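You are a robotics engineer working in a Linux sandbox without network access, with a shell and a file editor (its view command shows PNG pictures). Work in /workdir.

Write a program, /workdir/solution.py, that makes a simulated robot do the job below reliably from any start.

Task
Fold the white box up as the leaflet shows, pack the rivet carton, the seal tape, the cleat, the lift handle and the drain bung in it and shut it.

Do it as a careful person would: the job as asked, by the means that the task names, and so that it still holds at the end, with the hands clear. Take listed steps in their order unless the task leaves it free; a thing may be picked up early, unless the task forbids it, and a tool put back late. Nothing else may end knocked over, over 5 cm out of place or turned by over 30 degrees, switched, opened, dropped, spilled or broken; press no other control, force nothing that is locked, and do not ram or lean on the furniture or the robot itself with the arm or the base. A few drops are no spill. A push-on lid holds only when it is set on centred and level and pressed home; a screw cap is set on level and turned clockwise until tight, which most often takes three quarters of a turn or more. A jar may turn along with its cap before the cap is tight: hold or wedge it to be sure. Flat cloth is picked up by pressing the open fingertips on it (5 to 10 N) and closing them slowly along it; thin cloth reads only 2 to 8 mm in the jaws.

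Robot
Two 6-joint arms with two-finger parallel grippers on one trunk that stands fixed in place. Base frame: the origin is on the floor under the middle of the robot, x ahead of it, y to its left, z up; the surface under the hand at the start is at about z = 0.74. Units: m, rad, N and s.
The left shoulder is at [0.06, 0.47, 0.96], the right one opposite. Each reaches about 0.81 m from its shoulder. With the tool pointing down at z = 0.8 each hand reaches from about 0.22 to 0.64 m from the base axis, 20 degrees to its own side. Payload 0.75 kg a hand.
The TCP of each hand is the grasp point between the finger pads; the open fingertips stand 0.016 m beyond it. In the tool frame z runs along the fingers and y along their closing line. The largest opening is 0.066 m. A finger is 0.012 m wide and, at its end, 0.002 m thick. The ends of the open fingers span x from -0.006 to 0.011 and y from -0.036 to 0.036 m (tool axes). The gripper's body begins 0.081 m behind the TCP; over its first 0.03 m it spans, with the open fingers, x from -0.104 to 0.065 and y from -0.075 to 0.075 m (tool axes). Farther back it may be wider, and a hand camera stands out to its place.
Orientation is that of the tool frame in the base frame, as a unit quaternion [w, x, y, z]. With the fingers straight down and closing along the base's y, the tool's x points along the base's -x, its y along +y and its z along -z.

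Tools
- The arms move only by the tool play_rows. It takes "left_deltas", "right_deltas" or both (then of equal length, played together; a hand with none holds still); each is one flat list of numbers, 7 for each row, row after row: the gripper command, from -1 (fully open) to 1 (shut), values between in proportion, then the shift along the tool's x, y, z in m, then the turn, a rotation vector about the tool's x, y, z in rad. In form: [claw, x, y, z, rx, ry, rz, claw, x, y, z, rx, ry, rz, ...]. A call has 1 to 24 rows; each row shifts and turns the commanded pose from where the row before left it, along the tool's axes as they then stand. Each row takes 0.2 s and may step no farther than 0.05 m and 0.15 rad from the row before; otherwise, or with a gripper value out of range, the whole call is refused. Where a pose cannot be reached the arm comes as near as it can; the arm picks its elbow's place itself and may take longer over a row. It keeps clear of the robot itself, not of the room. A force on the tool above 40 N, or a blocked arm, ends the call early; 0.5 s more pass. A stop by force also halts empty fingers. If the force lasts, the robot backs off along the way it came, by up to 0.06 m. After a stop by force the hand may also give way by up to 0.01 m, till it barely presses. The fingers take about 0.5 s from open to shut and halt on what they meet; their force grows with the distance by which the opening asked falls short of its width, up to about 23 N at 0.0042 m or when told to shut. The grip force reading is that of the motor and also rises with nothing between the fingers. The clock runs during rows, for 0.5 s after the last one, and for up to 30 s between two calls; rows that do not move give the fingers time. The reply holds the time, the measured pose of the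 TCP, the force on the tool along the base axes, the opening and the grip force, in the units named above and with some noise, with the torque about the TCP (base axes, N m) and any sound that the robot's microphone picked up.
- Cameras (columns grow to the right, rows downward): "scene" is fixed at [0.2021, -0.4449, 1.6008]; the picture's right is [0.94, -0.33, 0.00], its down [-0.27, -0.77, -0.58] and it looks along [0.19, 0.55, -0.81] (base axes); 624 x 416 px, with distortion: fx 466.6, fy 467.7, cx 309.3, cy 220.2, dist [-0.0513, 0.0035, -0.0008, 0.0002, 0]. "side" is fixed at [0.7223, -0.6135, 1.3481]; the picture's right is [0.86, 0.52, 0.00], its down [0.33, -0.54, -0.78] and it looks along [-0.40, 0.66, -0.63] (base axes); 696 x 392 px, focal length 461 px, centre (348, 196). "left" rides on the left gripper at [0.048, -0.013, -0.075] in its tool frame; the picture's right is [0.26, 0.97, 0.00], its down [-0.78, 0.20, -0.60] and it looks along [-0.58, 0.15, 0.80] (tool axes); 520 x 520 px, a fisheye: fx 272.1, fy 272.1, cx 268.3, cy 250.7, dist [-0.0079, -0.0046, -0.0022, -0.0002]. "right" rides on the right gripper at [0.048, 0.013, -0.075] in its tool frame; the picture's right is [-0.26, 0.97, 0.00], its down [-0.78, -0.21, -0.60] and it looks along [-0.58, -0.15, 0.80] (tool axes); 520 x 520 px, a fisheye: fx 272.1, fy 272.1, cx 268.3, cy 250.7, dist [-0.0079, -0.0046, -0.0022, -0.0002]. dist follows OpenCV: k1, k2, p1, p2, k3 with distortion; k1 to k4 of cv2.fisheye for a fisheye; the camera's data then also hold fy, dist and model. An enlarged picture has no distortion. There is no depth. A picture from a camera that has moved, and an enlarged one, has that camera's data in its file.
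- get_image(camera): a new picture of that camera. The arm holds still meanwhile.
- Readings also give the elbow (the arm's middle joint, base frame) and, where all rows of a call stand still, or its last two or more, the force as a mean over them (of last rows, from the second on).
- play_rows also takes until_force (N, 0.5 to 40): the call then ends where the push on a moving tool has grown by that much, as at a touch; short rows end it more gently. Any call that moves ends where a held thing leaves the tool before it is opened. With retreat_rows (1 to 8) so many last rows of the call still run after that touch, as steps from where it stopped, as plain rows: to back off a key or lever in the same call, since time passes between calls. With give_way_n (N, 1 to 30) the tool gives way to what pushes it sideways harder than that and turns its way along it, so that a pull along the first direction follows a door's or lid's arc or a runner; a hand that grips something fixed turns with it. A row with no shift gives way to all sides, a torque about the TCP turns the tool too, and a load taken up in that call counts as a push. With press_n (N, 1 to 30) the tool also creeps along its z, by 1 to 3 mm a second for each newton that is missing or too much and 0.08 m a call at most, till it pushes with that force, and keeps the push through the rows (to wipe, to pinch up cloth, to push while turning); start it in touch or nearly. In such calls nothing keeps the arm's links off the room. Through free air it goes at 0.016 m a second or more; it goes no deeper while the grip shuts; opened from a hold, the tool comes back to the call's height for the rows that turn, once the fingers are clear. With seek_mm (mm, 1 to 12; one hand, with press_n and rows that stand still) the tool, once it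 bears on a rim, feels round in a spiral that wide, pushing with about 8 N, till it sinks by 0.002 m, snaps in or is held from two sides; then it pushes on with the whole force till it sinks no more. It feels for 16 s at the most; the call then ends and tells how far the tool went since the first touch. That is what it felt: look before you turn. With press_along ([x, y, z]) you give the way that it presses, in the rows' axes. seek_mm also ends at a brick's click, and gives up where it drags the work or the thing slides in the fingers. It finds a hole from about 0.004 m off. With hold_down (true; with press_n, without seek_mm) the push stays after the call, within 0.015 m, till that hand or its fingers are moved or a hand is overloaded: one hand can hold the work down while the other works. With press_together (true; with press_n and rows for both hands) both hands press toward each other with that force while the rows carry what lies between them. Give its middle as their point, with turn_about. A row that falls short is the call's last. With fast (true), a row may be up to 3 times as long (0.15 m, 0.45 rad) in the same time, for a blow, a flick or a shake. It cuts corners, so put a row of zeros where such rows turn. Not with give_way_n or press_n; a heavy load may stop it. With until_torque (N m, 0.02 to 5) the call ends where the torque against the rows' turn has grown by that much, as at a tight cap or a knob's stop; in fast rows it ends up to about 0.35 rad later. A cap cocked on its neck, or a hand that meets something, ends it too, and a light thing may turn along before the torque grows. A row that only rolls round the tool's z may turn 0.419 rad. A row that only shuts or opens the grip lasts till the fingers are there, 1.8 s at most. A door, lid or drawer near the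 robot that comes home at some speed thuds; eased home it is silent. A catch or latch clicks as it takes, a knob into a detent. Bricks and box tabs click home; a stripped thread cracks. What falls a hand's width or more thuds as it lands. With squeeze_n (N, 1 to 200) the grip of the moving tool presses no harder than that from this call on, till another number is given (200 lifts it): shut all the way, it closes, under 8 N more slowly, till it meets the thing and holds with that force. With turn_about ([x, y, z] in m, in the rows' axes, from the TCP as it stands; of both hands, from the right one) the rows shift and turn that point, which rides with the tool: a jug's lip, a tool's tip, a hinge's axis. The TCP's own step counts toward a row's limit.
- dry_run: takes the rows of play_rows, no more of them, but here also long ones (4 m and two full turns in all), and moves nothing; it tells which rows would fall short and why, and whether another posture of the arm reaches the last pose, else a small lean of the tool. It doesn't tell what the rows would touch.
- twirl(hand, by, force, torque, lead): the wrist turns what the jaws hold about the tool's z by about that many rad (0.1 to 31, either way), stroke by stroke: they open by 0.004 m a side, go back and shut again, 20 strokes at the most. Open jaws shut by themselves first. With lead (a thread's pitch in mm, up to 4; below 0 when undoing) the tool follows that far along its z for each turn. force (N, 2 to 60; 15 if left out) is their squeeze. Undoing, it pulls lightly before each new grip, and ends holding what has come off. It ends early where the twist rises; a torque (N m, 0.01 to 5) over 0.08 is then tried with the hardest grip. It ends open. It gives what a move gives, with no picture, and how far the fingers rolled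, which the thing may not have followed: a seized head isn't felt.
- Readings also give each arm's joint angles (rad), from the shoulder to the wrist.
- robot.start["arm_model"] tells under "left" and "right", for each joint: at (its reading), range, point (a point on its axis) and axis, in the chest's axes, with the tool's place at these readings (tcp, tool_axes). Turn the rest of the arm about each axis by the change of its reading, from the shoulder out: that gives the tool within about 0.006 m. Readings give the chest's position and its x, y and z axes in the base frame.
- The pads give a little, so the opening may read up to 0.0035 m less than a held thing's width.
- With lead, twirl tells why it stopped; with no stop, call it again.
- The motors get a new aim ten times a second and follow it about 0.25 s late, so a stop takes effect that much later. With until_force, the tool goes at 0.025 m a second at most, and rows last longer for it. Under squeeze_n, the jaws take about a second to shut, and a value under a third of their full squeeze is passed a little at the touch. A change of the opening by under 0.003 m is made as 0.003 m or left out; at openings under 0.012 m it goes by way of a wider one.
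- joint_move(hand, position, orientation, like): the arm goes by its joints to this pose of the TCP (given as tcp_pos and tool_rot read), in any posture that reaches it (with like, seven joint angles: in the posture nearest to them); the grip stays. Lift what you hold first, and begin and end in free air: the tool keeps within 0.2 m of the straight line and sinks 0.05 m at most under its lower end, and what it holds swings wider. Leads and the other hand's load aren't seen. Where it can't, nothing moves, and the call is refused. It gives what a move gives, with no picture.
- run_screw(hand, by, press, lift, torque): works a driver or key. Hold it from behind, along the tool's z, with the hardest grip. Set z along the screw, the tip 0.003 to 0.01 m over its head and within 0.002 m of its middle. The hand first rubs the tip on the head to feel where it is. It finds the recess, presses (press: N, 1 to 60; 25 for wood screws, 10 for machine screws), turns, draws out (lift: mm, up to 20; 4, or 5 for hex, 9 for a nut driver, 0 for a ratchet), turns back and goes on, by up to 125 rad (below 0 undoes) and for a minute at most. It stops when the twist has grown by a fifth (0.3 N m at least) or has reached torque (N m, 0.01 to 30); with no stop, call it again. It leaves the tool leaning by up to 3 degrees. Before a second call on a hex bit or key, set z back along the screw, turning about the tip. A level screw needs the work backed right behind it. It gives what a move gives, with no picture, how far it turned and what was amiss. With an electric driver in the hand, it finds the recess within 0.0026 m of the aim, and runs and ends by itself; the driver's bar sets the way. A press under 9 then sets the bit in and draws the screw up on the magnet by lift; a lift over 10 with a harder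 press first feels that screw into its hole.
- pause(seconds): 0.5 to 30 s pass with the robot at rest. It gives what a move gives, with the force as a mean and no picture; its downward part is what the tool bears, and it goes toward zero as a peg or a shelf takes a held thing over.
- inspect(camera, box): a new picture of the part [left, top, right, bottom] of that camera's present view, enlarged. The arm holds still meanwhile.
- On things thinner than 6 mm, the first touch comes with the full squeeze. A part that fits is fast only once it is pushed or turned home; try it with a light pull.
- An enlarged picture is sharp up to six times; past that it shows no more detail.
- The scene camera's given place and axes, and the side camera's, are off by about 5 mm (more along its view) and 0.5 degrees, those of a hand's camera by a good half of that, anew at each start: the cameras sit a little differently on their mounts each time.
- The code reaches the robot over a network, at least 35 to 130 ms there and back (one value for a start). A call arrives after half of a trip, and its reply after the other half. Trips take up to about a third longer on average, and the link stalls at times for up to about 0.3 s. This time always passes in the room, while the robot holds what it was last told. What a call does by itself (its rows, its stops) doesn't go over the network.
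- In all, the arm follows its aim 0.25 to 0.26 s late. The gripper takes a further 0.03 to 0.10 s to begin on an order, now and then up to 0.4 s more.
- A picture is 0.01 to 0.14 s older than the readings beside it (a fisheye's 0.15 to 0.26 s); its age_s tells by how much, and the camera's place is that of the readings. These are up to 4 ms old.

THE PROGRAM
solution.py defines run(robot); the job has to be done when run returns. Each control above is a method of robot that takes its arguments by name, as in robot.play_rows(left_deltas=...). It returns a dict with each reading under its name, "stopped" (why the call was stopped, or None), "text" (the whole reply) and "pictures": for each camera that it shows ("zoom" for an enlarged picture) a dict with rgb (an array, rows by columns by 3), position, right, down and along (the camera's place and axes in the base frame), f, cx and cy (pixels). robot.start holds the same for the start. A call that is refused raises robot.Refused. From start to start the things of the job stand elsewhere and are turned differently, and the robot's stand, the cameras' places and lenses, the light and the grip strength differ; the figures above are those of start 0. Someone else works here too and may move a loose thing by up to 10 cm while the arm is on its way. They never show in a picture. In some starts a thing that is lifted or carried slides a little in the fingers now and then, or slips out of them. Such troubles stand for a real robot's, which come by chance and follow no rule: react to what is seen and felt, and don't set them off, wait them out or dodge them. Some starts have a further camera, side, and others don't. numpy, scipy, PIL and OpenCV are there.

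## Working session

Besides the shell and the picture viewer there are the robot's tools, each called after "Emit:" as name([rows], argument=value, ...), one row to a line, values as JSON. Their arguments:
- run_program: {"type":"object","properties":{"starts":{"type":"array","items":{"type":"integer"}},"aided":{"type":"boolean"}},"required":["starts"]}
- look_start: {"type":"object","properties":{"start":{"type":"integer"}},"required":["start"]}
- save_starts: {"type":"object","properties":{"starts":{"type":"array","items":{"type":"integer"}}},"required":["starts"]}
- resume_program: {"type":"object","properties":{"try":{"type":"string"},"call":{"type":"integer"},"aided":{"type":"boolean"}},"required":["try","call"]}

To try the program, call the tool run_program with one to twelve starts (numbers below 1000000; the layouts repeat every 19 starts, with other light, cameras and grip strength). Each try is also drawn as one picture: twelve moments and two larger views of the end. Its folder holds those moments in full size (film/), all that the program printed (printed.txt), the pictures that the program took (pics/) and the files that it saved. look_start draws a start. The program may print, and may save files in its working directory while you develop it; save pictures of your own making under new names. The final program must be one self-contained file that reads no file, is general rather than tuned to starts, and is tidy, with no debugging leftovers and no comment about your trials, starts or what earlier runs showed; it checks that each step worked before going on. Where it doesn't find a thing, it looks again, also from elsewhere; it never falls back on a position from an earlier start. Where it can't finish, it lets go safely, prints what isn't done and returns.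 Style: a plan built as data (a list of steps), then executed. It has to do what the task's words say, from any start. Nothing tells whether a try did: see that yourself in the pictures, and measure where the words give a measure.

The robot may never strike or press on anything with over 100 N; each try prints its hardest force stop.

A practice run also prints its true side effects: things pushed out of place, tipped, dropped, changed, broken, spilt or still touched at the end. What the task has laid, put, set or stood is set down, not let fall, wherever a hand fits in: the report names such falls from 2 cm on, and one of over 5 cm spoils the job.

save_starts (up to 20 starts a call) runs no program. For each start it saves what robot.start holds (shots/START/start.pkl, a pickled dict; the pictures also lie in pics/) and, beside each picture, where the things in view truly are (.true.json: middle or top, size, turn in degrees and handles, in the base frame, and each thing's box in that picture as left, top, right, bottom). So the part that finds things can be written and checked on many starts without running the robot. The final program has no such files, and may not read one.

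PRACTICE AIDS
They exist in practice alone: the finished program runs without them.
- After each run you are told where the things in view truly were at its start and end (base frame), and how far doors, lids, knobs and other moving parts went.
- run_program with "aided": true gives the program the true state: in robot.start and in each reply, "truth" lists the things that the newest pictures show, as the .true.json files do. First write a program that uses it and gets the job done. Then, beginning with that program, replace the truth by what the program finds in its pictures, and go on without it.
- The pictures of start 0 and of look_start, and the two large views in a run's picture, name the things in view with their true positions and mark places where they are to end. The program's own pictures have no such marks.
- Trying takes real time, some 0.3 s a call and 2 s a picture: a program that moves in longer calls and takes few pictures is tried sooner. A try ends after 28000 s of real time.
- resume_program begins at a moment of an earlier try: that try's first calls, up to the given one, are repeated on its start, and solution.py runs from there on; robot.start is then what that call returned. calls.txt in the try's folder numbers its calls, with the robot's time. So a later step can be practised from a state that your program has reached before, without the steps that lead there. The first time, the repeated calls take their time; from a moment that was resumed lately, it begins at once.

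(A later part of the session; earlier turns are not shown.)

```bash
cd /workdir && cat dev/devtools.py | sed -n 1,70p; cat > /tmp/a.py <<'E'
exec(open('/workdir/dev/off.py').read())
import glob
np.set_printoptions(precision=1,suppress=True,linewidth=200)
def data(d,h):
    L=pickle.load(open(d+'/log.pkl','rb')); out=[]
    for e in L:
        if 'trim' in e and h in e['hands'] and 'r' in e and not e['r'].get('stopped'):
            r=e['r']; q=ik(h,read_pose(r,h))
            if (fk(h,q)@TIP)[2,3]>TABLE+0.075: out.append((e['n'],q,ik(h,e['aims'][h]),np.array(e['slide'][h])))
    return out
for d in sorted(glob.glob('runs/098_*')):
  for h in ('right',):
    D=data(d,h)
    q=np.array([x[1] for x in D]); qa=np.array([x[2] for x in D]); sl=np.array([x[3] for x in D])
    S=np.array([sag(h,x) for x in q]); res=(q-qa-S+FRICTION*sl)*1000
    res=(res+3141.6)%6283.2-3141.6
    line=''
    for k in range(6):
        A=np.c_[np.ones(len(q)),S[:,k]*1000,sl[:,k]] if k in (1,2) else np.c_[np.ones(len(q)),sl[:,k]]
        c=np.linalg.lstsq(A,res[:,k],rcond=None)[0]
        line+=f" |{k} sd{res[:,k].std():.0f}>{(res[:,k]-A@c).std():.0f} {np.round(c,2).tolist()}"
    print(d[-3:],h[0],len(D),line)
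E
python3 /tmp/a.py
```

```text
# ==== development harness (not part of the final program)
import pickle, base64, zlib, time, traceback
np.set_printoptions(precision=1, suppress=True, linewidth=200)
import builtins
_out = open('out.txt', 'w')
def print(*a, **k): builtins.print(*a, **k, file=_out, flush=True)
class Spy:
    def __init__(s, robot): s._r, s.start, s.Refused, s.n, s.log, s.rig = robot, robot.start, robot.Refused, 0, [], None
    def __getattr__(s, name):
        def call(**kw):
            r = getattr(s._r, name)(**kw); s.n += 1
            if name == 'play_rows':
                g = s.rig
                s.log.append(dict(kind='move', n=s.n, hands=[h for h in HANDS if h + '_deltas' in kw], r={k: v for k, v in r.items() if k not in ('pictures', 'truth')},
                    aims={h: g.aims[h].copy() for h in HANDS}, slide=dict(g.slide), trim=dict(g.trim), goal={h: dict(vars(g.goal[h])) for h in HANDS}))
                odd = [l for l in r['text'].split('\n') if not l.startswith(('time', 'left_', 'right_', 'chest', 'left joints', 'right joints', 'stops so far'))]
                if odd or r['stopped']: print('  !! call', s.n, odd, r['stopped'])
            s.truth = r.get('truth')
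            return r
        return call
_look = Rig.look
def look_logged(self, name, at=None, radius=None):
    v = _look(self, name, at, radius)
    v.n = self.robot.n; cv2.imwrite(f'p{v.n:03d}_{name}.jpg', v.rgb[:, :, ::-1], [1, 97])
    self.robot.log.append(dict(kind='pic', n=self.robot.n, name=name, q=v.q, t=v.t.copy(), given=v.given, f=v.f, c=v.c, model=v.model, dist=v.dist, truth=self.robot.truth,
        tips={h: self.tip(h) for h in HANDS}, gaps={h: self.gap(h) for h in HANDS}, box=(JOB.box.t.copy(), JOB.box.angles.copy()) if getattr(JOB, 'box', None) else None))
    return v
Rig.look = look_logged
JOB = None
def truth_line(est=False, loose=()):
    out = []
    for t in JOB.rig.robot.truth or []:
        if t['name'] == 'white box':
            c = np.array(t['centre']); b = JOB.box
            out.insert(0, f"off{((c - b.t[:3, 3]) @ rz(b.yaw) * 1000).round().astype(int)[:2]}{t['yaw'] - np.degrees(b.yaw):.0f}" + (f" tilt {t['tilt']}" if t['tilt'] else ''))
        elif 'now' in t and t['name'][10:] in TRUE_NAME:
            n = TRUE_NAME[t['name'][10:]]; wrong = est and abs(JOB.box[n] - t['now']) > 4
            if abs(t['now'] - LAST.get(n, 0)) > (1.2 if n in LID and LAST.get('lid', 0) > 50 else 3) or wrong or n in loose: out.append(f"{short(n)}={t['now']:.0f}" + (f"({JOB.box[n]:.0f})" if wrong else '')); LAST[n] = t['now']
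    return ' '.join(out[:1] + sorted(out[1:]))
def snap(tag):
    spy = JOB.rig.robot; JOB.rig.robot = None
    for l in JOB.rig.lenses.values(): l.rgb = np.zeros_like(l.rgb)
    def plain(o):
        if isinstance(o, dict): return {k: plain(v) for k, v in o.items()}
        if isinstance(o, (list, tuple)): return type(o)(plain(v) for v in o)
        if isinstance(o, View): return None
        if type(o).__name__ in globals() and hasattr(o, '__dict__'): return {'__cls': type(o).__name__, **plain(vars(o))}
        return o
    open(f'snap_{spy.n}.pkl', 'wb').write(zlib.compress(pickle.dumps((spy.n, plain(JOB))))); JOB.rig.robot = spy
    print(f'== snap {spy.n} {tag} t={JOB.rig.reply["time"]}')
def unplain(o):
    if isinstance(o, dict):
        d = {k: unplain(v) for k, v in o.items()}
        if '__cls' in d:
            x = object.__new__(globals()[d.pop('__cls')]); x.__dict__.update(d); return x
        return d
    if isinstance(o, (list, tuple)): return type(o)(unplain(v) for v in o)
    return o
def run(robot):
    global JOB
    spy = Spy(robot)
    if STATE:
        spy.n, d = pickle.loads(zlib.decompress(base64.b64decode(STATE))); JOB = unplain(d); JOB.rig.robot = spy
    else: JOB = Job(spy)
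    spy.rig = JOB.rig
    try: experiment(JOB)
    except Exception: print(*[l for l in traceback.format_exc().split("\n") if "~~" not in l and "^^" not in l][-8:], sep="\n")
    pickle.dump(spy.log, open('log.pkl', 'wb')); snap('end')
247 r 87  |0 sd8>8 [-5.54, 0.69] |1 sd12>12 [-16.48, -0.03, 0.29] |2 sd10>9 [29.1, -4.73, -1.28] |3 sd15>14 [-1.31, -2.33] |4 sd7>7 [-1.88, -1.89] |5 sd12>12 [-2.4, 0.4]
251 r 62  |0 sd8>8 [-4.52, 0.17] |1 sd14>14 [-9.38, -0.44, -0.11] |2 sd8>7 [25.02, -3.75, 2.52] |3 sd10>10 [-1.99, -2.8] |4 sd6>6 [-0.91, -1.61] |5 sd8>8 [-2.37, -0.98]
252 r 69  |0 sd5>5 [6.91, 1.65] |1 sd10>10 [-6.78, -0.26, -0.78] |2 sd7>7 [-12.46, 2.2, -2.5] |3 sd12>12 [1.63, 1.25] |4 sd7>7 [-6.4, -1.31] |5 sd11>11 [-6.57, -0.98]
254 r 77  |0 sd5>5 [-1.11, 0.23] |1 sd9>9 [-1.86, -0.46, 1.94] |2 sd8>7 [4.82, 0.06, -2.93] |3 sd8>8 [0.59, -1.9] |4 sd7>6 [-2.44, -2.31] |5 sd8>8 [-0.15, -1.76]
256 r 70  |0 sd12>9 [-6.18, 7.59] |1 sd13>13 [-10.74, 0.04, -3.68] |2 sd11>11 [9.19, -1.03, -0.76] |3 sd13>13 [4.77, 1.44] |4 sd8>7 [-4.9, -4.25] |5 sd16>15 [-14.44, 6.0]
258 r 75  |0 sd22>22 [-0.7, 4.93] |1 sd17>16 [-11.1, -0.43, -2.94] |2 sd12>11 [101.67, -13.66, 1.43] |3 sd12>12 [7.76, 0.01] |4 sd11>11 [0.35, -2.68] |5 sd15>15 [-11.01, -0.57]
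259 r 69  |0 sd6>5 [7.09, 2.23] |1 sd9>7 [-17.4, 1.11, -2.82] |2 sd10>10 [17.14, -2.33, 0.17] |3 sd6>6 [1.21, -0.09] |4 sd7>7 [1.4, -0.18] |5 sd8>8 [-2.76, -1.82]
261 r 55  |0 sd9>8 [-1.47, 4.11] |1 sd13>11 [11.35, -1.02, -0.23] |2 sd14>14 [2.16, -2.08, 2.62] |3 sd11>10 [4.61, 0.55] |4 sd12>12 [2.81, -3.75] |5 sd13>13 [-14.02, 0.43]
264 r 69  |0 sd8>8 [-3.53, 1.56] |1 sd13>12 [-1.25, -0.83, 1.43] |2 sd11>10 [-30.18, 5.55, -4.2] |3 sd11>11 [3.52, -0.83] |4 sd10>10 [-11.01, -0.77] |5 sd12>11 [-6.68, -3.35]
265 r 72  |0 sd5>5 [3.85, 1.68] |1 sd9>9 [-13.63, 0.3, -0.27] |2 sd9>9 [-1.55, -0.76, 2.92] |3 sd8>7 [-0.07, -1.39] |4 sd6>6 [0.44, -0.99] |5 sd7>7 [-4.4, -0.11]
```

```bash
cd /workdir && cat > /tmp/a.py <<'E'
exec(open('/workdir/dev/off.py').read())
import glob
np.set_printoptions(precision=0,suppress=True,linewidth=200)
def data(d,h):
    L=pickle.load(open(d+'/log.pkl','rb')); out=[]
    for e in L:
        if 'trim' in e and h in e['hands'] and 'r' in e and not e['r'].get('stopped'):
            r=e['r']; q=ik(h,read_pose(r,h))
            if (fk(h,q)@TIP)[2,3]>TABLE+0.075: out.append((e['n'],fk(h,q-sag(h,q)+FRICTION*np.array(e['slide'][h])),e['aims'][h]))
    return out
if __name__=='__main__':
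  d=glob.glob('runs/'+sys.argv[1]+'*')[0]
  for n,c,a in data(d,sys.argv[2])[::2]:
    print(n,a[:3,3]*1000,'dp',(c-a)[:3,3]*1000,'rot mrad',rotv(c[:3,:3]@a[:3,:3].T)*1000)
E
python3 /tmp/a.py 098_start258 right; grep -n "!!" runs/098_start258*/out.txt | cut -c1-260
```

```text
19:  !! call 94 ['stopped in row 10 (left hand): the held thing left the tool; the commanded pose is now the measured one'] stopped in row 10 (left hand): the held thing left the tool; the commanded pose is now the measured one
28:  !! call 129 ['stopped in row 11 (left hand): the held thing left the tool; the commanded pose is now the measured one'] stopped in row 11 (left hand): the held thing left the tool; the commanded pose is now the measured one
77:  !! call 349 ['heard: click, click'] None
91:  !! call 405 ['stopped in row 18 (left hand): the held thing left the tool; the commanded pose is now the measured one'] stopped in row 18 (left hand): the held thing left the tool; the commanded pose is now the measured one
103:  !! call 454 ['stopped in row 17 (left hand): the held thing left the tool; the commanded pose is now the measured one'] stopped in row 17 (left hand): the held thing left the tool; the commanded pose is now the measured one
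207:  !! call 744 ['stopped in row 11 (left hand): the force on the tool passed its limit at 44 N (the readings are from after the stop); the commanded pose is now the measured one'] stopped in row 11 (left hand): the force on the tool passed its limit at 44 NTraceback (most recent call last):
  File "/tmp/a.py", line 12, in <module>
    d=glob.glob('runs/'+sys.argv[1]+'*')[0]
                        ^^^
NameError: name 'sys' is not defined. Did you forget to import 'sys'?
```

```bash
cd /workdir && sed -i 's/^import glob/import glob,sys/' /tmp/a.py; python3 /tmp/a.py 098_start258 right;  echo; python3 /tmp/a.py 098_start261 right
```

```text
1 [ 272. -402. 1051.] dp [ 3. -0.  0.] rot mrad [ 2. -8.  6.]
21 [397.  -3. 916.] dp [-1.  1. -1.] rot mrad [ 3.  0. 10.]
25 [403.  25. 887.] dp [-1.  1. -3.] rot mrad [-2.  2. 11.]
28 [362. -23. 896.] dp [-2.  1. -2.] rot mrad [8. 5. 6.]
32 [469. -85. 933.] dp [-1.  1. -3.] rot mrad [-1. -2. 14.]
35 [ 557. -203.  939.] dp [ 0.  3. -3.] rot mrad [-1.  3.  7.]
39 [ 273. -404. 1054.] dp [ 4. -2.  0.] rot mrad [  5. -10.   8.]
61 [288. 188. 865.] dp [-1. -1. -3.] rot mrad [ 2. -3.  5.]
79 [ 269. -404. 1053.] dp [2. 1. 1.] rot mrad [ 7. -7. 12.]
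115 [ 272. -407. 1050.] dp [2. 3. 1.] rot mrad [  7. -11.  18.]
245 [ 277. -413. 1046.] dp [2. 4. 1.] rot mrad [  6. -13.  28.]
317 [ 274. -411. 1048.] dp [3. 4. 4.] rot mrad [ 11. -13.  18.]
413 [374.  12. 845.] dp [-1.  7. 11.] rot mrad [ 20. -13.  19.]
425 [380.  27. 832.] dp [-5. 10. 13.] rot mrad [ 23. -14.  22.]
477 [ 271. -412. 1037.] dp [-0.  1.  5.] rot mrad [ 38. -38.  16.]
518 [ 584. -106.  894.] dp [-0. 12. 24.] rot mrad [ 37. -26.  14.]
528 [626. -90. 848.] dp [ 1. 15. 23.] rot mrad [ 41. -18.  13.]
530 [526.  59. 838.] dp [-5. 14. 28.] rot mrad [ 39. -22.  24.]
535 [536.  57. 849.] dp [-1. 12. 27.] rot mrad [ 41. -25.  10.]
564 [488. -54. 841.] dp [-2. 12. 23.] rot mrad [ 42. -27.  17.]
568 [491. -58. 836.] dp [ 0. 12. 24.] rot mrad [ 42. -24.  14.]
577 [481. -29. 837.] dp [ 0. 11. 24.] rot mrad [ 39. -27.  13.]
579 [470.  -9. 835.] dp [ 0. 11. 26.] rot mrad [ 42. -25.  11.]
581 [470.  -7. 835.] dp [ 0. 11. 25.] rot mrad [ 41. -25.  14.]
586 [ 433. -265.  947.] dp [ 2.  5. 16.] rot mrad [ 40. -25.  22.]
649 [385.  96. 869.] dp [-5. 10. 27.] rot mrad [ 34. -23.  18.]
660 [383. 109. 856.] dp [-5.  8. 27.] rot mrad [ 40. -25.  17.]
662 [391. 103. 857.] dp [-2.  9. 28.] rot mrad [ 40. -25.  17.]
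666 [385. 121. 809.] dp [ 1.  9. 32.] rot mrad [ 43. -31.  11.]
670 [382. 132. 808.] dp [ 9.  1. 32.] rot mrad [ 33. -26.   8.]
674 [380. 142. 810.] dp [21. -3. 32.] rot mrad [ 36. -32. -17.]
680 [ 274. -413. 1030.] dp [-1. -1.  4.] rot mrad [ 42. -40.  15.]
689 [ 273. -409. 1033.] dp [-0.  0.  7.] rot mrad [ 38. -37.  15.]
713 [373. 114. 868.] dp [-3.  8. 26.] rot mrad [ 40. -28.  16.]
725 [ 273. -409. 1030.] dp [-0.  1.  5.] rot mrad [ 42. -40.  17.]
734 [390.  63. 865.] dp [-2.  7. 26.] rot mrad [ 38. -29.  15.]
749 [ 272. -409. 1029.] dp [  5. -18.  10.] rot mrad [ 32. -54. -62.]
758 [415.  58. 864.] dp [ 40. -25.  27.] rot mrad [ 26. -44. -60.]

1 [ 272. -402. 1051.] dp [ 4.  0. -1.] rot mrad [ 2. -6.  8.]
21 [396.  -3. 916.] dp [-1.  1. -3.] rot mrad [-0.  1.  8.]
25 [403.  25. 887.] dp [-0.  0. -3.] rot mrad [-7. -3. 13.]
28 [361. -22. 897.] dp [-1.  1. -2.] rot mrad [-0.  8.  6.]
32 [469. -86. 934.] dp [-1.  1. -3.] rot mrad [-4. -1.  9.]
35 [ 556. -203.  939.] dp [ 1.  1. -3.] rot mrad [-3.  3.  5.]
39 [ 272. -402. 1053.] dp [ 4. -0.  1.] rot mrad [  2. -12.   6.]
51 [ 266. -409. 1050.] dp [ 3. -0.  1.] rot mrad [ 8. -8. 11.]
197 [ 265. -416. 1045.] dp [4. 1. 1.] rot mrad [10. -7. 18.]
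256 [296.  27. 854.] dp [-5.  4.  2.] rot mrad [ 7. -4. 18.]
321 [317.  23. 848.] dp [-1.  5. 10.] rot mrad [ 21. -11.  22.]
333 [306.  34. 835.] dp [-3.  7. 12.] rot mrad [ 23. -10.  25.]
382 [ 261. -416. 1036.] dp [ 6. -1.  3.] rot mrad [ 34. -29.  10.]
447 [407. -64. 852.] dp [ 2.  8. 13.] rot mrad [ 29. -10.  16.]
452 [275.  94. 847.] dp [-0.  5. 19.] rot mrad [ 33. -20.  21.]
454 [284.  97. 840.] dp [ 2.  5. 20.] rot mrad [ 36. -23.  16.]
457 [ 416. -176.  852.] dp [ 6.  7. 13.] rot mrad [ 34. -18.  10.]
465 [401.  84. 851.] dp [ 0.  7. 22.] rot mrad [ 34. -20.  14.]
470 [412.  79. 845.] dp [ 2.  7. 21.] rot mrad [ 35. -13.  13.]
473 [416.  83. 860.] dp [ 3.  6. 18.] rot mrad [ 31. -10.   9.]
481 [ 526. -119.  856.] dp [ 4.  8. 14.] rot mrad [ 32. -10.  16.]
483 [319. 106. 845.] dp [ 2.  7. 20.] rot mrad [ 33. -18.  22.]
488 [326. 107. 841.] dp [-0.  7. 20.] rot mrad [ 31. -15.  18.]
491 [337. 110. 856.] dp [ 3.  6. 19.] rot mrad [ 28. -14.   9.]
493 [331. -26. 864.] dp [ 3.  7. 16.] rot mrad [ 35. -14.  14.]
504 [328.  -1. 849.] dp [ 2.  6. 16.] rot mrad [ 35. -10.  13.]
507 [331.  19. 832.] dp [ 3.  6. 17.] rot mrad [ 33. -10.   9.]
520 [ 265. -415. 1036.] dp [ 5. -1.  2.] rot mrad [ 39. -23.  14.]
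```

```bash
cd /workdir && cat > /tmp/b.py <<'E'
exec(open('/workdir/dev/off.py').read())
import glob,sys
np.set_printoptions(precision=0,suppress=True,linewidth=200)
def resid(d,h,mode):
    L=pickle.load(open(d+'/log.pkl','rb')); out=[]; W=np.eye(4); k=0
    for e in L:
        if 'trim' not in e: continue
        r=e['r']; q=ik(h,read_pose(r,h))
        if r.get('stopped'):
            k+=1
            X={'none':None,'meas':fk(h,q),'sag':fk(h,q-sag(h,q))}[mode]
            if h in e['hands']: W=np.eye(4) if X is None else X@inv(fk(h,q-sag(h,q)))
            elif X is not None: W=X@inv(e['aims'][h])
        elif h in e['hands'] and (fk(h,q)@TIP)[2,3]>TABLE+0.075 and k:
            c=fk(h,q-sag(h,q)+FRICTION*np.array(e['slide'][h])); a=W@e['aims'][h]
            out.append(np.r_[(c-a)[:3,3],rotv(c[:3,:3]@a[:3,:3].T)]*1000)
    return np.array(out)
for d in sorted(glob.glob('runs/09[48]_*')):
    print(d[-3:],*[f"{h[0]} {m} {np.sqrt((resid(d,h,m)**2).reshape(-1,2,3).sum(2).mean(0))}" for h in ('right','left') for m in ('none','meas','sag')])
E
python3 /tmp/b.py
```

```text
229 r none [ 8. 25.] r meas [13. 26.] r sag [ 4. 10.] l none [4. 9.] l meas [ 5. 18.] l sag [4. 9.]
230 r none [ 7. 20.] r meas [11. 23.] r sag [ 6. 10.] l none [ 3. 10.] l meas [ 5. 17.] l sag [ 3. 10.]
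231 r none [16. 39.] r meas [12. 30.] r sag [4. 8.] l none [3. 9.] l meas [ 4. 16.] l sag [3. 9.]
234 r none [11. 31.] r meas [13. 28.] r sag [4. 8.] l none [ 3. 10.] l meas [ 5. 17.] l sag [ 3. 10.]
236 r none [12. 25.] r meas [11. 27.] r sag [5. 8.] l none [ 3. 12.] l meas [ 7. 20.] l sag [ 3. 12.]
238 r none [ 5. 21.] r meas [11. 29.] r sag [6. 8.] l none [4. 9.] l meas [ 5. 20.] l sag [4. 9.]
241 r none [14. 34.] r meas [12. 29.] r sag [5. 8.] l none [ 3. 10.] l meas [ 5. 16.] l sag [ 3. 10.]
242 r none [10. 43.] r meas [ 8. 31.] r sag [3. 9.] l none [3. 9.] l meas [ 4. 15.] l sag [3. 9.]
243 r none [ 8. 26.] r meas [12. 28.] r sag [4. 8.] l none [ 3. 10.] l meas [ 5. 12.] l sag [ 3. 10.]
244 r none [14. 26.] r meas [11. 27.] r sag [ 6. 10.] l none [ 3. 10.] l meas [ 5. 18.] l sag [ 3. 10.]
247 r none [17. 38.] r meas [11. 28.] r sag [4. 9.] l none [ 4. 11.] l meas [ 6. 21.] l sag [ 4. 11.]
251 r none [19. 38.] r meas [12. 27.] r sag [4. 8.] l none [3. 9.] l meas [ 5. 15.] l sag [3. 9.]
252 r none [10. 26.] r meas [13. 31.] r sag [4. 7.] l none [ 3. 10.] l meas [ 6. 17.] l sag [ 3. 10.]
254 r none [ 8. 16.] r meas [11. 25.] r sag [ 5. 10.] l none [3. 9.] l meas [ 4. 16.] l sag [3. 9.]
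256 r none [12. 29.] r meas [12. 28.] r sag [4. 9.] l none [ 8. 11.] l meas [ 9. 17.] l sag [ 8. 11.]
258 r none [26. 50.] r meas [14. 29.] r sag [ 6. 10.] l none [ 4. 12.] l meas [ 6. 21.] l sag [ 4. 12.]
259 r none [ 7. 15.] r meas [12. 25.] r sag [ 4. 10.] l none [ 4. 10.] l meas [ 5. 25.] l sag [ 4. 10.]
261 r none [17. 38.] r meas [11. 24.] r sag [4. 9.] l none [ 4. 12.] l meas [ 6. 17.] l sag [ 4. 12.]
264 r none [ 9. 26.] r meas [13. 27.] r sag [4. 9.] l none [3. 9.] l meas [ 5. 17.] l sag [3. 9.]
265 r none [11. 27.] r meas [11. 31.] r sag [5. 8.] l none [ 4. 12.] l meas [ 5. 14.] l sag [ 4. 12.]
```

```bash
cd /workdir && cat dev/ed.py | head -30; python3 - <<'E'
exec(open('/workdir/dev/ed.py').read())
ed('rig','''                for h in paths:
                    self.aims[h], self.goal[h] = fk(h, self.joints(h) - sag(h, self.joints(h))), self.here(h)
''','''                self.aims = {h: fk(h, self.joints(h) - sag(h, self.joints(h))) for h in HANDS}
                self.goal.update({h: self.here(h) for h in paths})
''','''                self.lost_at = self.goal[h].p
''','''                self.lost_at = self.goal[next(iter(paths))].p
''')
E
grep -n "!!" runs/098_start256*/out.txt | cut -c1-330; W=200 bash dev/p.sh 098_start256 470 | head -50; grep -l "out of reach" runs/*/out.txt | tail -5
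```

```text
def ed(name,*pairs):
    p=f'/workdir/dev/{name}.py'; s=open(p).read()
    for a,b in zip(pairs[::2],pairs[1::2]):
        if a not in s: print('MISSING in',name,':',a[:70])
        s=s.replace(a,b)
    open(p,'w').write(s)
def put(name,text):
    """replace (or append) the functions / methods given in text, by name"""
    import re
    p=f'/workdir/dev/{name}.py'; s=open(p).read()
    text=text.strip('\n'); ind=re.match(r' *',text).group()
    last=None
    for blk in re.split(rf'\n+(?={ind}(?:def|class) )',text):
        head=re.match(rf'{ind}(def|class) \w+',blk).group()
        m=re.search(rf'^{head}\b.*?(?=\n+ {{0,{len(ind)}}}[^ \n]|\n*\Z)',s,re.S|re.M)
        if m: s=s[:m.start()]+blk+s[m.end():]; last=m.start()+len(blk)
        elif last: blk=('\n\n' if ind else '\n\n\n')+blk; s=s[:last]+blk+s[last:]; last+=len(blk)
        else: s=s.rstrip('\n')+('\n\n' if ind else '\n\n\n')+blk+'\n'
    open(p,'w').write(s)
def cut(name,*fns):
    import re
    p=f'/workdir/dev/{name}.py'; s=open(p).read()
    for fn in fns:
        ind=re.search(rf'^( *)(def|class) {fn}\b',s,re.M).group(1)
        s=re.sub(rf'^{ind}(def|class) {fn}\b.*?(\n+(?= {{0,{len(ind)}}}[^ \n])|\Z)','',s,count=1,flags=re.S|re.M)
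    open(p,'w').write(s)
74:  !! call 356 ['heard: click, click'] None
98:  !! call 457 ['stopped in row 16 (left hand): the held thing left the tool; the commanded pose is now the measured one'] stopped in row 16 (left hand): the held thing left the tool; the commanded pose is now the measured one
111:  !! call 507 ["left hand out of reach, approached as far as the arm can: row 4 (row 4: the arm would meet the robot's body; short by 0.01 m and 0.017 rad)"] None
114:  !! call 509 ["left hand out of reach, approached as far as the arm can: row 1 (row 1: the arm would meet the robot's body; short by 0.003 m and 0.017 rad)"] None
118:  !! call 534 ["left hand out of reach, approached as far as the arm can: row 4 (row 4: the arm would meet the robot's body; short by 0.006 m and 0.0 rad)"] None
130:  !! call 585 ['stopped in row 16 (left hand): the held thing left the tool; the commanded pose is now the measured one'] stopped in row 16 (left hand): the held thing left the tool; the commanded pose is now the measured one
181:  !! call 723 ['stopped in row 4 (left hand): the held thing left the tool; the commanded pose is now the measured one'] stopped in row 4 (left hand): the held thing left the tool; the commanded pose is now the measured one
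seen 476 364/651 off[3 -1]-0 fbe=85(90)
seen 481 322/599 off[3 -4]-0
TROUBLE 482 fold the near wing - the fingers met something ['fold_wing', 'hold_tray', 'take']
pic 483 off[3 -4]-0
seen 493 617/1130 back~34 nw~5 off[2 -1]-0 back=35 nw=0(5)
seen 497 326/596 off[3 -4]-0
seen 506 367/693 back~35 off[2 0]-0
!! call 507 ["left hand out of reach, approached as far as the arm can: row 4 (row 4: the arm would meet the robot's body; short by 0.01 m and 0.017 rad)"] None
TROUBLE 507 fold the near wing - a hand could not reach ['fold_wing', 'take']
pic 508 off[2 0]-0
!! call 509 ["left hand out of reach, approached as far as the arm can: row 1 (row 1: the arm would meet the robot's body; short by 0.003 m and 0.017 rad)"] None
seen 520 608/1133 back~34 nw~3 off[2 -1]-0 back=35 nbe=86(90) nw=0
seen 524 325/592 off[2 -5]-0 nbe=86(90)
seen 533 360/681 back~35 off[2 0]-0
!! call 534 ["left hand out of reach, approached as far as the arm can: row 4 (row 4: the arm would meet the robot's body; short by 0.006 m and 0.0 rad)"] None
TROUBLE 534 fold the near wing - a hand could not reach ['fold_wing', 'take']
pic 535 off[2 0]-0
seen 547 632/1136 back~34 nw~3 off[2 0]-0 nw=0 top=88
place 1 > 3 [327. 141. -6.] ['5 right deck@0']
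seen 556 379/720 off[2 0]0 fbe=85(90) nbe=86(90)
seen 561 344/620 off[2 -4]0 fbe=85(90) nbe=86(90)
seen 570 350/672 back~35 off[1 1]0 inner=92
?? call 573 (-5, 'left deck', 1) fold_wing
seen 579 392/676 back~37 nw~71 off[1 0]-0 nw=74
== 579 fold the near wing
seen 583 347/612 back~37 off[1 1]-0
!! call 585 LEFT l16
586 near wing | l [-56.4 195.1 90.1] e[-0.4 0.5 -1.7] F[-3.9 -1.5 2.1] g13.1
pic 587 off[0 1]-0 nw=165
seen 592 344/605 back~35 nw~92 off[1 0]-0 nw=94
== 592 crease the near wing
seen 596 360/643 back~36 off[3 -1]-0
seen 606 232/554 back~46 flap~72 off[0 -3]1 tilt 1 flap=66(72)
== 607 fold the flap
place -28 > -4 [328. 149. -7.] ['-7 right joints@0', '7 right joints@0', '-15 right deck@0', '-27 right joints@0', '-28 right joints@0']
== 609 bring the tray near the things
plan right (0, 32, 0) True
thing 611 rivet carton 0.61 off[3 0]0 tilt 0
614 take | r [64.4 -264.2 6.5] e[0.6 0.2 0.6] F[-5.2 -6.3 1.6] g55.3
615 shut | r [65.4 -263.2 5.7] e[1.6 1.3 -0.2] F[-4. -5.1 1.6] g37.4
seen 620 257/599 off[2 -2]1 back=37(45) fbe=86(90) nbe=86(90)
625 drop | r [29.6 5.5 10.2] e[0.6 1.7 1.3] F[-1.5 -6.9 2.4] g37.4
== 626 pack the rivet carton
plan right (165, 16, 0) True
thing 630 seal tape 0.96 off[3 0]23 tilt 0
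634 take | r [220.1 -154.4 3.7] e[0.6 -1.6 -0.8] F[-6.8 -6.5 1.6] g66.1
635 shut | r [222.6 -151.9 4.6] e[3.1 0.9 0.1] F[-2.8 -3.5 1.4] g46.1
seen 642 268/607 off[3 -1]1 back=37(44) fbe=86(90) nbe=86(90)
646 drop | r [-23.6 -16.6 8.2] e[0.4 4.3 0.7] F[0.5 2.4 -0.4] g46.1
== 647 pack the seal tape
runs/055_start14/out.txt
runs/079_start112/out.txt
runs/088_start218/out.txt
runs/096_start242/out.txt
runs/098_start256/out.txt
```

```bash
cd /workdir && cat > /tmp/b.py <<'E'
exec(open('/workdir/dev/load.py').read())
import sys
np.set_printoptions(precision=0,suppress=True,linewidth=200)
for run,ns in (('098_start256',(503,507,509,534,571,572,573,574)),):
  j,L=load(run)
  for n in ns:
    e=L.get(n)
    if not e or 'r' not in e: continue
    j.rig.reply=e['r']
    arms={h:(j.rig.joints(h),j.rig.gap(h)) for h in HANDS}
    cmd={h:(ik(h,e['aims'][h]),j.rig.gap(h)) for h in HANDS}
    f=lambda a:{k:round(v*1000) for k,v in rooms(j.rig.ground,a).items() if v<0.02 and 'things' not in k}
    print(n,j.rig.tip('left')[:3,3]*1000,'z',j.rig.tip('left')[:3,2]*100,'x',j.rig.tip('left')[:3,0]*100,'meas',f(arms),'cmd',f(cmd))
    b=body('left',*cmd['left']); k=np.argmin([off_deck(x[None]) for x in b]); print('    nearest ball',k,len(b),b[k]*1000)
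for d in ('055_start14','079_start112','088_start218','096_start242'):
    print(d,[l[:200] for l in open(glob.glob('runs/'+d+'*')[0]+'/out.txt') if 'out of reach' in l])
E
python3 /tmp/b.py
```

```text
503 [221. 402. 861.] z [ -0. -83. -56.] x [-100.   -1.    2.] meas {'left joints': 12, 'left deck': 11, 'right joints': 4, 'right deck': 2} cmd {'left joints': 12, 'left deck': 11, 'right joints': 4, 'right deck': 1}
    nearest ball 20 198 [197. 463. 849.   0.]
507 [223. 372. 833.] z [ -0. -83. -55.] x [-100.    2.   -2.] meas {'left joints': 9, 'left deck': 3, 'right joints': 4, 'right deck': 2} cmd {'left joints': 8, 'left deck': 2, 'right joints': 4, 'right deck': 1}
    nearest ball 41 198 [194. 440. 835.   0.]
509 [223. 372. 833.] z [ -0. -84. -55.] x [-100.    2.   -3.] meas {'left joints': 9, 'left deck': 3, 'right joints': 4, 'right deck': 2} cmd {'left joints': 16, 'right joints': 4, 'right deck': 1}
    nearest ball 20 198 [207. 492. 851.   0.]
534 [222. 373. 833.] z [ -1. -84. -55.] x [-100.    2.   -1.] meas {'left joints': 9, 'left deck': 2, 'right joints': 3, 'right deck': 6} cmd {'left joints': 9, 'left deck': 4, 'right joints': 2, 'right deck': 2}
    nearest ball 43 198 [196. 455. 827.   0.]
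571 [227. 361. 828.] z [ -2. -83. -55.] x [-100.    4.   -3.] meas {'left joints': 10, 'left deck': 9, 'right joints': 4, 'right deck': 5} cmd {'left joints': 10, 'left deck': 10, 'right joints': 4, 'right deck': 3}
    nearest ball 41 198 [202. 439. 835.   0.]
572 [228. 361. 828.] z [ -2. -84. -55.] x [-100.    4.   -2.] meas {'left joints': 10, 'left deck': 11, 'right joints': 4, 'right deck': 5} cmd {'left joints': 10, 'left deck': 12, 'right joints': 4, 'right deck': 3}
    nearest ball 43 198 [202. 433. 843.   0.]
573 [272. 347. 843.] z [-30. -62. -73.] x [ 55. -74.  40.] meas {'right joints': 4, 'right deck': 4} cmd {'right joints': 4, 'right deck': 3}
    nearest ball 139 198 [234. 486. 901.   0.]
574 [275. 348. 842.] z [-34. -61. -71.] x [ 61. -72.  33.] meas {'right joints': 4, 'right deck': 4} cmd {'right joints': 4, 'right deck': 3}
    nearest ball 174 198 [ 60. 470. 960.  36.]
055_start14 ['  !! call 352 ["left hand out of reach, approached as far as the arm can: row 2 (row 2: the arm would meet the robot\'s body; short by 0.013 m and 0.017 rad)"] None\n', '  !! call 354 ["left hand out of reach, approached as far as the arm can: row 1 (row 1: the arm would meet the robot\'s body; short by 0.003 m and 0.017 rad)"] None\n', '  !! call 375 ["left hand out of reach, approached as far as the arm can: row 12 (row 12: the arm would meet the robot\'s body; short by 0.006 m and 0.0 rad)"] None\n', '  !! call 398 ["left hand out of reach, approached as far as the arm can: row 12 (row 12: the arm would meet the robot\'s body; short by 0.008 m and 0.0 rad)"] None\n']
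079_start112 ['  !! call 334 ["right hand out of reach, approached as far as the arm can: row 5 (row 5: the arm would meet the robot\'s body; short by 0.017 m and 0.0 rad)"] None\n', '  !! call 335 ["right hand out of reach, approached as far as the arm can: row 1 (row 1: the arm would meet the robot\'s body; short by 0.032 m and 0.0 rad)"] None\n', '  !! call 337 ["right hand out of reach, approached as far as the arm can: row 1 (row 1: the arm would meet the robot\'s body; short by 0.027 m and 0.0 rad)"] None\n']
088_start218 ['  !! call 421 ["left hand out of reach, approached as far as the arm can: row 4 (row 4: the arm would meet the robot\'s body; short by 0.009 m and 0.0 rad)"] None\n', '  !! call 423 ["left hand out of reach, approached as far as the arm can: row 1 (row 1: the arm would meet the robot\'s body; short by 0.003 m and 0.017 rad)"] None\n', '  !! call 448 ["left hand out of reach, approached as far as the arm can: row 4 (row 4: the arm would meet the robot\'s body; short by 0.006 m and 0.0 rad)"] None\n', '  !! call 450 ["left hand out of reach, approached as far as the arm can: row 1 (row 1: the arm would meet the robot\'s body; short by 0.004 m and 0.017 rad)"] None\n']
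096_start242 ["  !! call 456 ['left hand out of reach, approached as far as the arm can: row 2 (row 2: joint 2 at its end (1 is at the shoulder); short by 0.01 m and 0.0 rad)'] None\n"]
```

```bash
cd /workdir && cat > /tmp/b.py <<'E'
exec(open('/workdir/dev/load.py').read())
import sys
np.set_printoptions(precision=0,suppress=True,linewidth=200)
# left-hand deck room at the end of all calls, with outcome
rows=[]
for d in sorted(glob.glob('runs/0[5-9]*')):
    try: L=pickle.load(open(d+'/log.pkl','rb'))
    except Exception: continue
    for e in L:
        if 'trim' not in e: continue
        r=e['r']
        for h in e['hands']:
            q=ik(h,read_pose(r,h)); t=fk(h,q)
            if t[0,3]>0.3: continue
            b=body(h,q,r[h+'_grip_width']); dd=np.array([off_deck(x[None]) for x in b[:150]]); k=dd.argmin()
            bad="meet the robot" in r['text']
            if dd[k]<0.0175 or bad: rows.append((round(dd[k]*1000,1),h[0],d[5:],e['n'],int(k),(b[k,:3]*1000).round().tolist(),'BAD' if bad else ''))
print(len(FINGER),len(HOUSING))
for r in rows:
    if r[-1] : print(r)
print('ok left finger');
for r in sorted(x for x in rows if not x[-1] and x[1]=='l')[:25]: print(r)
print('ok right');
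for r in sorted(x for x in rows if not x[-1] and x[1]=='r')[:8]: print(r)
E
timeout 500 python3 /tmp/b.py
```

```text
44 86
(np.float64(38.4), 'l', '055_start14', 352, 16, [198.0, 360.0, 867.0], 'BAD')
(np.float64(36.1), 'l', '055_start14', 354, 16, [199.0, 361.0, 864.0], 'BAD')
(np.float64(51.5), 'l', '055_start14', 375, 15, [189.0, 349.0, 884.0], 'BAD')
(np.float64(55.0), 'l', '055_start14', 398, 15, [195.0, 357.0, 886.0], 'BAD')
(np.float64(24.7), 'r', '079_start112', 334, 124, [198.0, -6.0, 850.0], 'BAD')
(np.float64(25.0), 'r', '079_start112', 335, 124, [198.0, -7.0, 850.0], 'BAD')
(np.float64(24.8), 'r', '079_start112', 337, 124, [198.0, -7.0, 850.0], 'BAD')
(np.float64(14.4), 'l', '088_start218', 421, 43, [194.0, 455.0, 831.0], 'BAD')
(np.float64(13.7), 'l', '088_start218', 423, 43, [194.0, 458.0, 823.0], 'BAD')
(np.float64(15.3), 'l', '088_start218', 448, 43, [195.0, 455.0, 829.0], 'BAD')
(np.float64(15.4), 'l', '088_start218', 450, 41, [195.0, 451.0, 834.0], 'BAD')
(np.float64(14.8), 'l', '098_start256', 507, 43, [195.0, 458.0, 829.0], 'BAD')
(np.float64(15.4), 'l', '098_start256', 509, 41, [195.0, 455.0, 833.0], 'BAD')
(np.float64(13.6), 'l', '098_start256', 534, 43, [194.0, 459.0, 829.0], 'BAD')
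ok left finger
(np.float64(2.2), 'l', '074_start2', 418, 43, [182.0, 99.0, 833.0], '')
(np.float64(3.1), 'l', '074_start2', 357, 43, [183.0, 91.0, 833.0], '')
(np.float64(3.4), 'l', '088_start218', 625, 43, [183.0, 126.0, 832.0], '')
(np.float64(3.9), 'l', '079_start132', 441, 43, [184.0, 88.0, 830.0], '')
(np.float64(4.1), 'l', '079_start132', 440, 43, [184.0, 88.0, 832.0], '')
(np.float64(4.3), 'l', '079_start132', 442, 43, [184.0, 84.0, 830.0], '')
(np.float64(4.6), 'l', '074_start2', 419, 43, [184.0, 96.0, 834.0], '')
(np.float64(5.9), 'l', '061_start1', 94, 103, [186.0, 22.0, 831.0], '')
(np.float64(7.0), 'l', '094_start238', 293, 2, [187.0, 120.0, 827.0], '')
(np.float64(7.6), 'l', '079_start90', 293, 2, [188.0, 105.0, 829.0], '')
(np.float64(9.8), 'l', '061_start1', 84, 103, [182.0, 14.0, 842.0], '')
(np.float64(10.3), 'l', '061_start1', 85, 103, [185.0, 15.0, 842.0], '')
(np.float64(10.3), 'l', '094_start241', 107, 89, [190.0, 44.0, 832.0], '')
(np.float64(10.4), 'l', '094_start242', 299, 2, [190.0, 120.0, 827.0], '')
(np.float64(10.5), 'l', '079_start90', 497, 23, [191.0, 111.0, 828.0], '')
(np.float64(10.6), 'l', '098_start256', 191, 113, [190.0, 99.0, 836.0], '')
(np.float64(11.1), 'l', '074_start10', 386, 29, [190.0, 113.0, 837.0], '')
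(np.float64(11.3), 'l', '094_start242', 300, 2, [191.0, 115.0, 831.0], '')
(np.float64(11.5), 'l', '074_start10', 385, 2, [192.0, 114.0, 828.0], '')
(np.float64(11.8), 'l', '094_start242', 298, 2, [192.0, 118.0, 829.0], '')
(np.float64(12.2), 'l', '074_start10', 444, 43, [192.0, 94.0, 835.0], '')
(np.float64(12.3), 'l', '079_start28', 138, 113, [192.0, 135.0, 835.0], '')
(np.float64(12.4), 'l', '098_start256', 280, 73, [192.0, 151.0, 833.0], '')
(np.float64(12.7), 'l', '098_start256', 199, 113, [193.0, 137.0, 835.0], '')
(np.float64(12.7), 'l', '098_start256', 279, 73, [192.0, 152.0, 835.0], '')
ok right
(np.float64(1.1), 'r', '063_start5', 77, 112, [181.0, 117.0, 830.0], '')
(np.float64(8.4), 'r', '063_start5', 78, 112, [188.0, 115.0, 831.0], '')
(np.float64(8.7), 'r', '063_start5', 80, 112, [189.0, 114.0, 822.0], '')
(np.float64(9.2), 'r', '063_start5', 79, 112, [189.0, 115.0, 831.0], '')
(np.float64(11.3), 'r', '075_start7', 484, 105, [191.0, -2.0, 834.0], '')
(np.float64(12.1), 'r', '098_start254', 500, 105, [192.0, 4.0, 836.0], '')
(np.float64(13.5), 'r', '095_start242', 560, 103, [193.0, 82.0, 837.0], '')
(np.float64(13.7), 'r', '079_start28', 105, 112, [194.0, 82.0, 834.0], '')
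```

```bash
cd /workdir && cat > /tmp/b.py <<'E'
exec(open('/workdir/dev/load.py').read())
rows=[]
for d in sorted(glob.glob('runs/0[5-9]*')):
    try: L=pickle.load(open(d+'/log.pkl','rb'))
    except Exception: continue
    for e in L:
        if 'trim' not in e or 'left' not in e['hands']: continue
        r=e['r']; h='left'
        q=ik(h,read_pose(r,h)); t=fk(h,q)
        if t[0,3]>0.3 or t[1,3]<0.25 or t[2,3]>0.95: continue
        b=body(h,q,r[h+'_grip_width']); bad="meet the robot" in r['text']
        # distance of hand points from the vertical axis under the shoulder
        hb=b[:174]; rad=np.hypot(hb[:,0]-0.06,hb[:,1]-0.47); k=rad.argmin()
        dd=np.array([off_deck(x[None]) for x in hb]); m=dd.argmin()
        rows.append((round(float(dd[m])*1000),round(float(rad[k])*1000),d[5:],e['n'],int(k),(b[k,:3]*1000).round().tolist(),int(m),(b[m,:3]*1000).round().tolist(),q.round(2).tolist(),'BAD' if bad else ''))
for r in sorted(rows)[:30]: print(*r)
print()
for r in sorted(rows,key=lambda r:r[1])[:14]: print(*r)
E
timeout 500 python3 /tmp/b.py
```

```text
5 211 098_start251 45 126 [244.0, 368.0, 834.0] 170 [185.0, 282.0, 808.0] [0.88, 0.32, 2.61, -2.28, 0.37, 2.87] 
14 96 088_start218 423 172 [155.0, 455.0, 897.0] 43 [194.0, 458.0, 823.0] [-0.41, 0.17, 2.73, 0.98, 1.09, -1.3] BAD
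14 97 088_start218 421 172 [156.0, 456.0, 898.0] 43 [194.0, 455.0, 831.0] [-0.41, 0.17, 2.73, 0.97, 1.09, -1.29] BAD
14 97 098_start256 534 172 [156.0, 461.0, 897.0] 43 [194.0, 459.0, 829.0] [-0.44, 0.19, 2.71, 0.95, 1.1, -1.29] BAD
14 106 098_start254 384 172 [151.0, 415.0, 887.0] 41 [194.0, 408.0, 834.0] [-0.19, 0.15, 2.8, 1.26, 0.97, -1.42] 
14 108 098_start254 385 172 [151.0, 413.0, 888.0] 41 [194.0, 406.0, 834.0] [-0.17, 0.15, 2.8, 1.26, 0.97, -1.41] 
14 202 098_start265 49 170 [225.0, 354.0, 808.0] 112 [194.0, 300.0, 836.0] [0.53, 0.32, 2.6, 2.29, 0.35, -2.84] 
15 97 088_start218 448 172 [156.0, 457.0, 897.0] 43 [195.0, 455.0, 829.0] [-0.42, 0.18, 2.72, 0.98, 1.1, -1.31] BAD
15 97 088_start218 450 172 [157.0, 457.0, 896.0] 41 [195.0, 451.0, 834.0] [-0.42, 0.18, 2.72, 0.98, 1.1, -1.31] BAD
15 98 088_start218 474 172 [157.0, 452.0, 897.0] 43 [195.0, 452.0, 830.0] [-0.38, 0.16, 2.73, 0.99, 1.07, -1.29] 
15 98 098_start256 507 172 [157.0, 460.0, 897.0] 43 [195.0, 458.0, 829.0] [-0.43, 0.19, 2.72, 0.96, 1.1, -1.29] BAD
15 98 098_start256 509 172 [157.0, 460.0, 896.0] 41 [195.0, 455.0, 833.0] [-0.43, 0.19, 2.72, 0.96, 1.1, -1.31] BAD
16 203 094_start234 57 170 [224.0, 350.0, 808.0] 112 [195.0, 295.0, 837.0] [0.54, 0.32, 2.6, 2.34, 0.34, -2.83] 
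17 109 098_start254 386 172 [154.0, 415.0, 888.0] 41 [197.0, 408.0, 834.0] [-0.18, 0.15, 2.79, 1.26, 0.97, -1.4] 
18 106 088_start218 508 170 [163.0, 444.0, 875.0] 173 [176.0, 434.0, 851.0] [-0.34, 0.2, 2.75, 1.18, 1.11, -2.02] 
18 140 054_start0 390 172 [157.0, 369.0, 895.0] 126 [196.0, 431.0, 842.0] [0.05, 0.06, 2.85, 1.63, 0.86, -1.36] 
18 212 098_start264 49 170 [230.0, 343.0, 807.0] 112 [198.0, 290.0, 836.0] [0.56, 0.33, 2.58, 2.34, 0.38, -2.86] 
20 107 079_start28 368 172 [162.0, 436.0, 902.0] 43 [200.0, 437.0, 834.0] [-0.28, 0.13, 2.73, 1.05, 1.05, -1.22] 
20 110 098_start254 387 172 [155.0, 415.0, 888.0] 43 [198.0, 402.0, 842.0] [-0.18, 0.15, 2.79, 1.25, 0.97, -1.4] 
20 119 055_start7 381 172 [158.0, 403.0, 895.0] 43 [200.0, 411.0, 830.0] [-0.15, 0.09, 2.82, 1.35, 0.93, -1.32] 
20 203 098_start252 47 170 [227.0, 354.0, 809.0] 112 [199.0, 299.0, 839.0] [0.51, 0.31, 2.61, 2.3, 0.37, -2.81] 
21 98 088_start218 475 172 [156.0, 452.0, 896.0] 127 [201.0, 486.0, 825.0] [-0.38, 0.16, 2.73, 1.0, 1.06, -1.3] 
21 104 098_start256 571 172 [163.0, 450.0, 892.0] 41 [201.0, 440.0, 835.0] [-0.36, 0.21, 2.71, 1.02, 1.08, -1.32] 
21 119 055_start7 382 172 [157.0, 402.0, 895.0] 127 [201.0, 445.0, 829.0] [-0.14, 0.09, 2.82, 1.35, 0.92, -1.31] 
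22 143 054_start0 391 172 [161.0, 369.0, 896.0] 126 [200.0, 430.0, 843.0] [0.05, 0.06, 2.84, 1.62, 0.86, -1.35] 
22 143 054_start0 392 172 [161.0, 369.0, 896.0] 126 [200.0, 430.0, 843.0] [0.05, 0.06, 2.84, 1.62, 0.86, -1.34] 
23 93 088_start218 417 173 [153.0, 471.0, 912.0] 20 [198.0, 462.0, 847.0] [-0.56, 0.05, 2.68, 0.79, 1.22, -1.18] 
23 95 098_start256 503 173 [155.0, 470.0, 916.0] 18 [200.0, 447.0, 845.0] [-0.57, 0.05, 2.67, 0.78, 1.23, -1.13] 
23 97 098_start256 530 173 [156.0, 476.0, 913.0] 20 [199.0, 468.0, 846.0] [-0.58, 0.08, 2.65, 0.77, 1.24, -1.15] 
23 105 098_start256 572 172 [163.0, 450.0, 891.0] 43 [201.0, 434.0, 843.0] [-0.36, 0.22, 2.71, 1.02, 1.08, -1.32] 

52 88 055_start14 375 126 [148.0, 463.0, 920.0] 15 [189.0, 349.0, 884.0] [-0.27, -0.56, 2.89, 1.03, 1.15, -0.62] BAD
55 88 055_start14 398 172 [122.0, 408.0, 976.0] 15 [195.0, 357.0, 886.0] [-0.37, -0.54, 2.89, 1.02, 1.2, -0.7] BAD
47 93 055_start14 348 172 [128.0, 406.0, 961.0] 15 [203.0, 352.0, 875.0] [-0.33, -0.44, 2.9, 1.1, 1.13, -0.85] 
23 93 088_start218 417 173 [153.0, 471.0, 912.0] 20 [198.0, 462.0, 847.0] [-0.56, 0.05, 2.68, 0.79, 1.22, -1.18] 
25 94 088_start218 470 173 [154.0, 473.0, 918.0] 18 [201.0, 451.0, 847.0] [-0.56, 0.02, 2.67, 0.76, 1.23, -1.13] 
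23 95 098_start256 503 173 [155.0, 470.0, 916.0] 18 [200.0, 447.0, 845.0] [-0.57, 0.05, 2.67, 0.78, 1.23, -1.13] 
14 96 088_start218 423 172 [155.0, 455.0, 897.0] 43 [194.0, 458.0, 823.0] [-0.41, 0.17, 2.73, 0.98, 1.09, -1.3] BAD
27 96 098_start254 380 172 [155.0, 454.0, 917.0] 23 [203.0, 446.0, 847.0] [-0.41, 0.01, 2.75, 0.96, 1.12, -1.25] 
14 97 088_start218 421 172 [156.0, 456.0, 898.0] 43 [194.0, 455.0, 831.0] [-0.41, 0.17, 2.73, 0.97, 1.09, -1.29] BAD
15 97 088_start218 448 172 [156.0, 457.0, 897.0] 43 [195.0, 455.0, 829.0] [-0.42, 0.18, 2.72, 0.98, 1.1, -1.31] BAD
15 97 088_start218 450 172 [157.0, 457.0, 896.0] 41 [195.0, 451.0, 834.0] [-0.42, 0.18, 2.72, 0.98, 1.1, -1.31] BAD
23 97 098_start256 530 173 [156.0, 476.0, 913.0] 20 [199.0, 468.0, 846.0] [-0.58, 0.08, 2.65, 0.77, 1.24, -1.15] 
14 97 098_start256 534 172 [156.0, 461.0, 897.0] 43 [194.0, 459.0, 829.0] [-0.44, 0.19, 2.71, 0.95, 1.1, -1.29] BAD
26 97 098_start256 536 171 [156.0, 484.0, 939.0] 18 [202.0, 475.0, 847.0] [-0.65, 0.05, 2.61, 0.69, 1.31, -1.15] 
```

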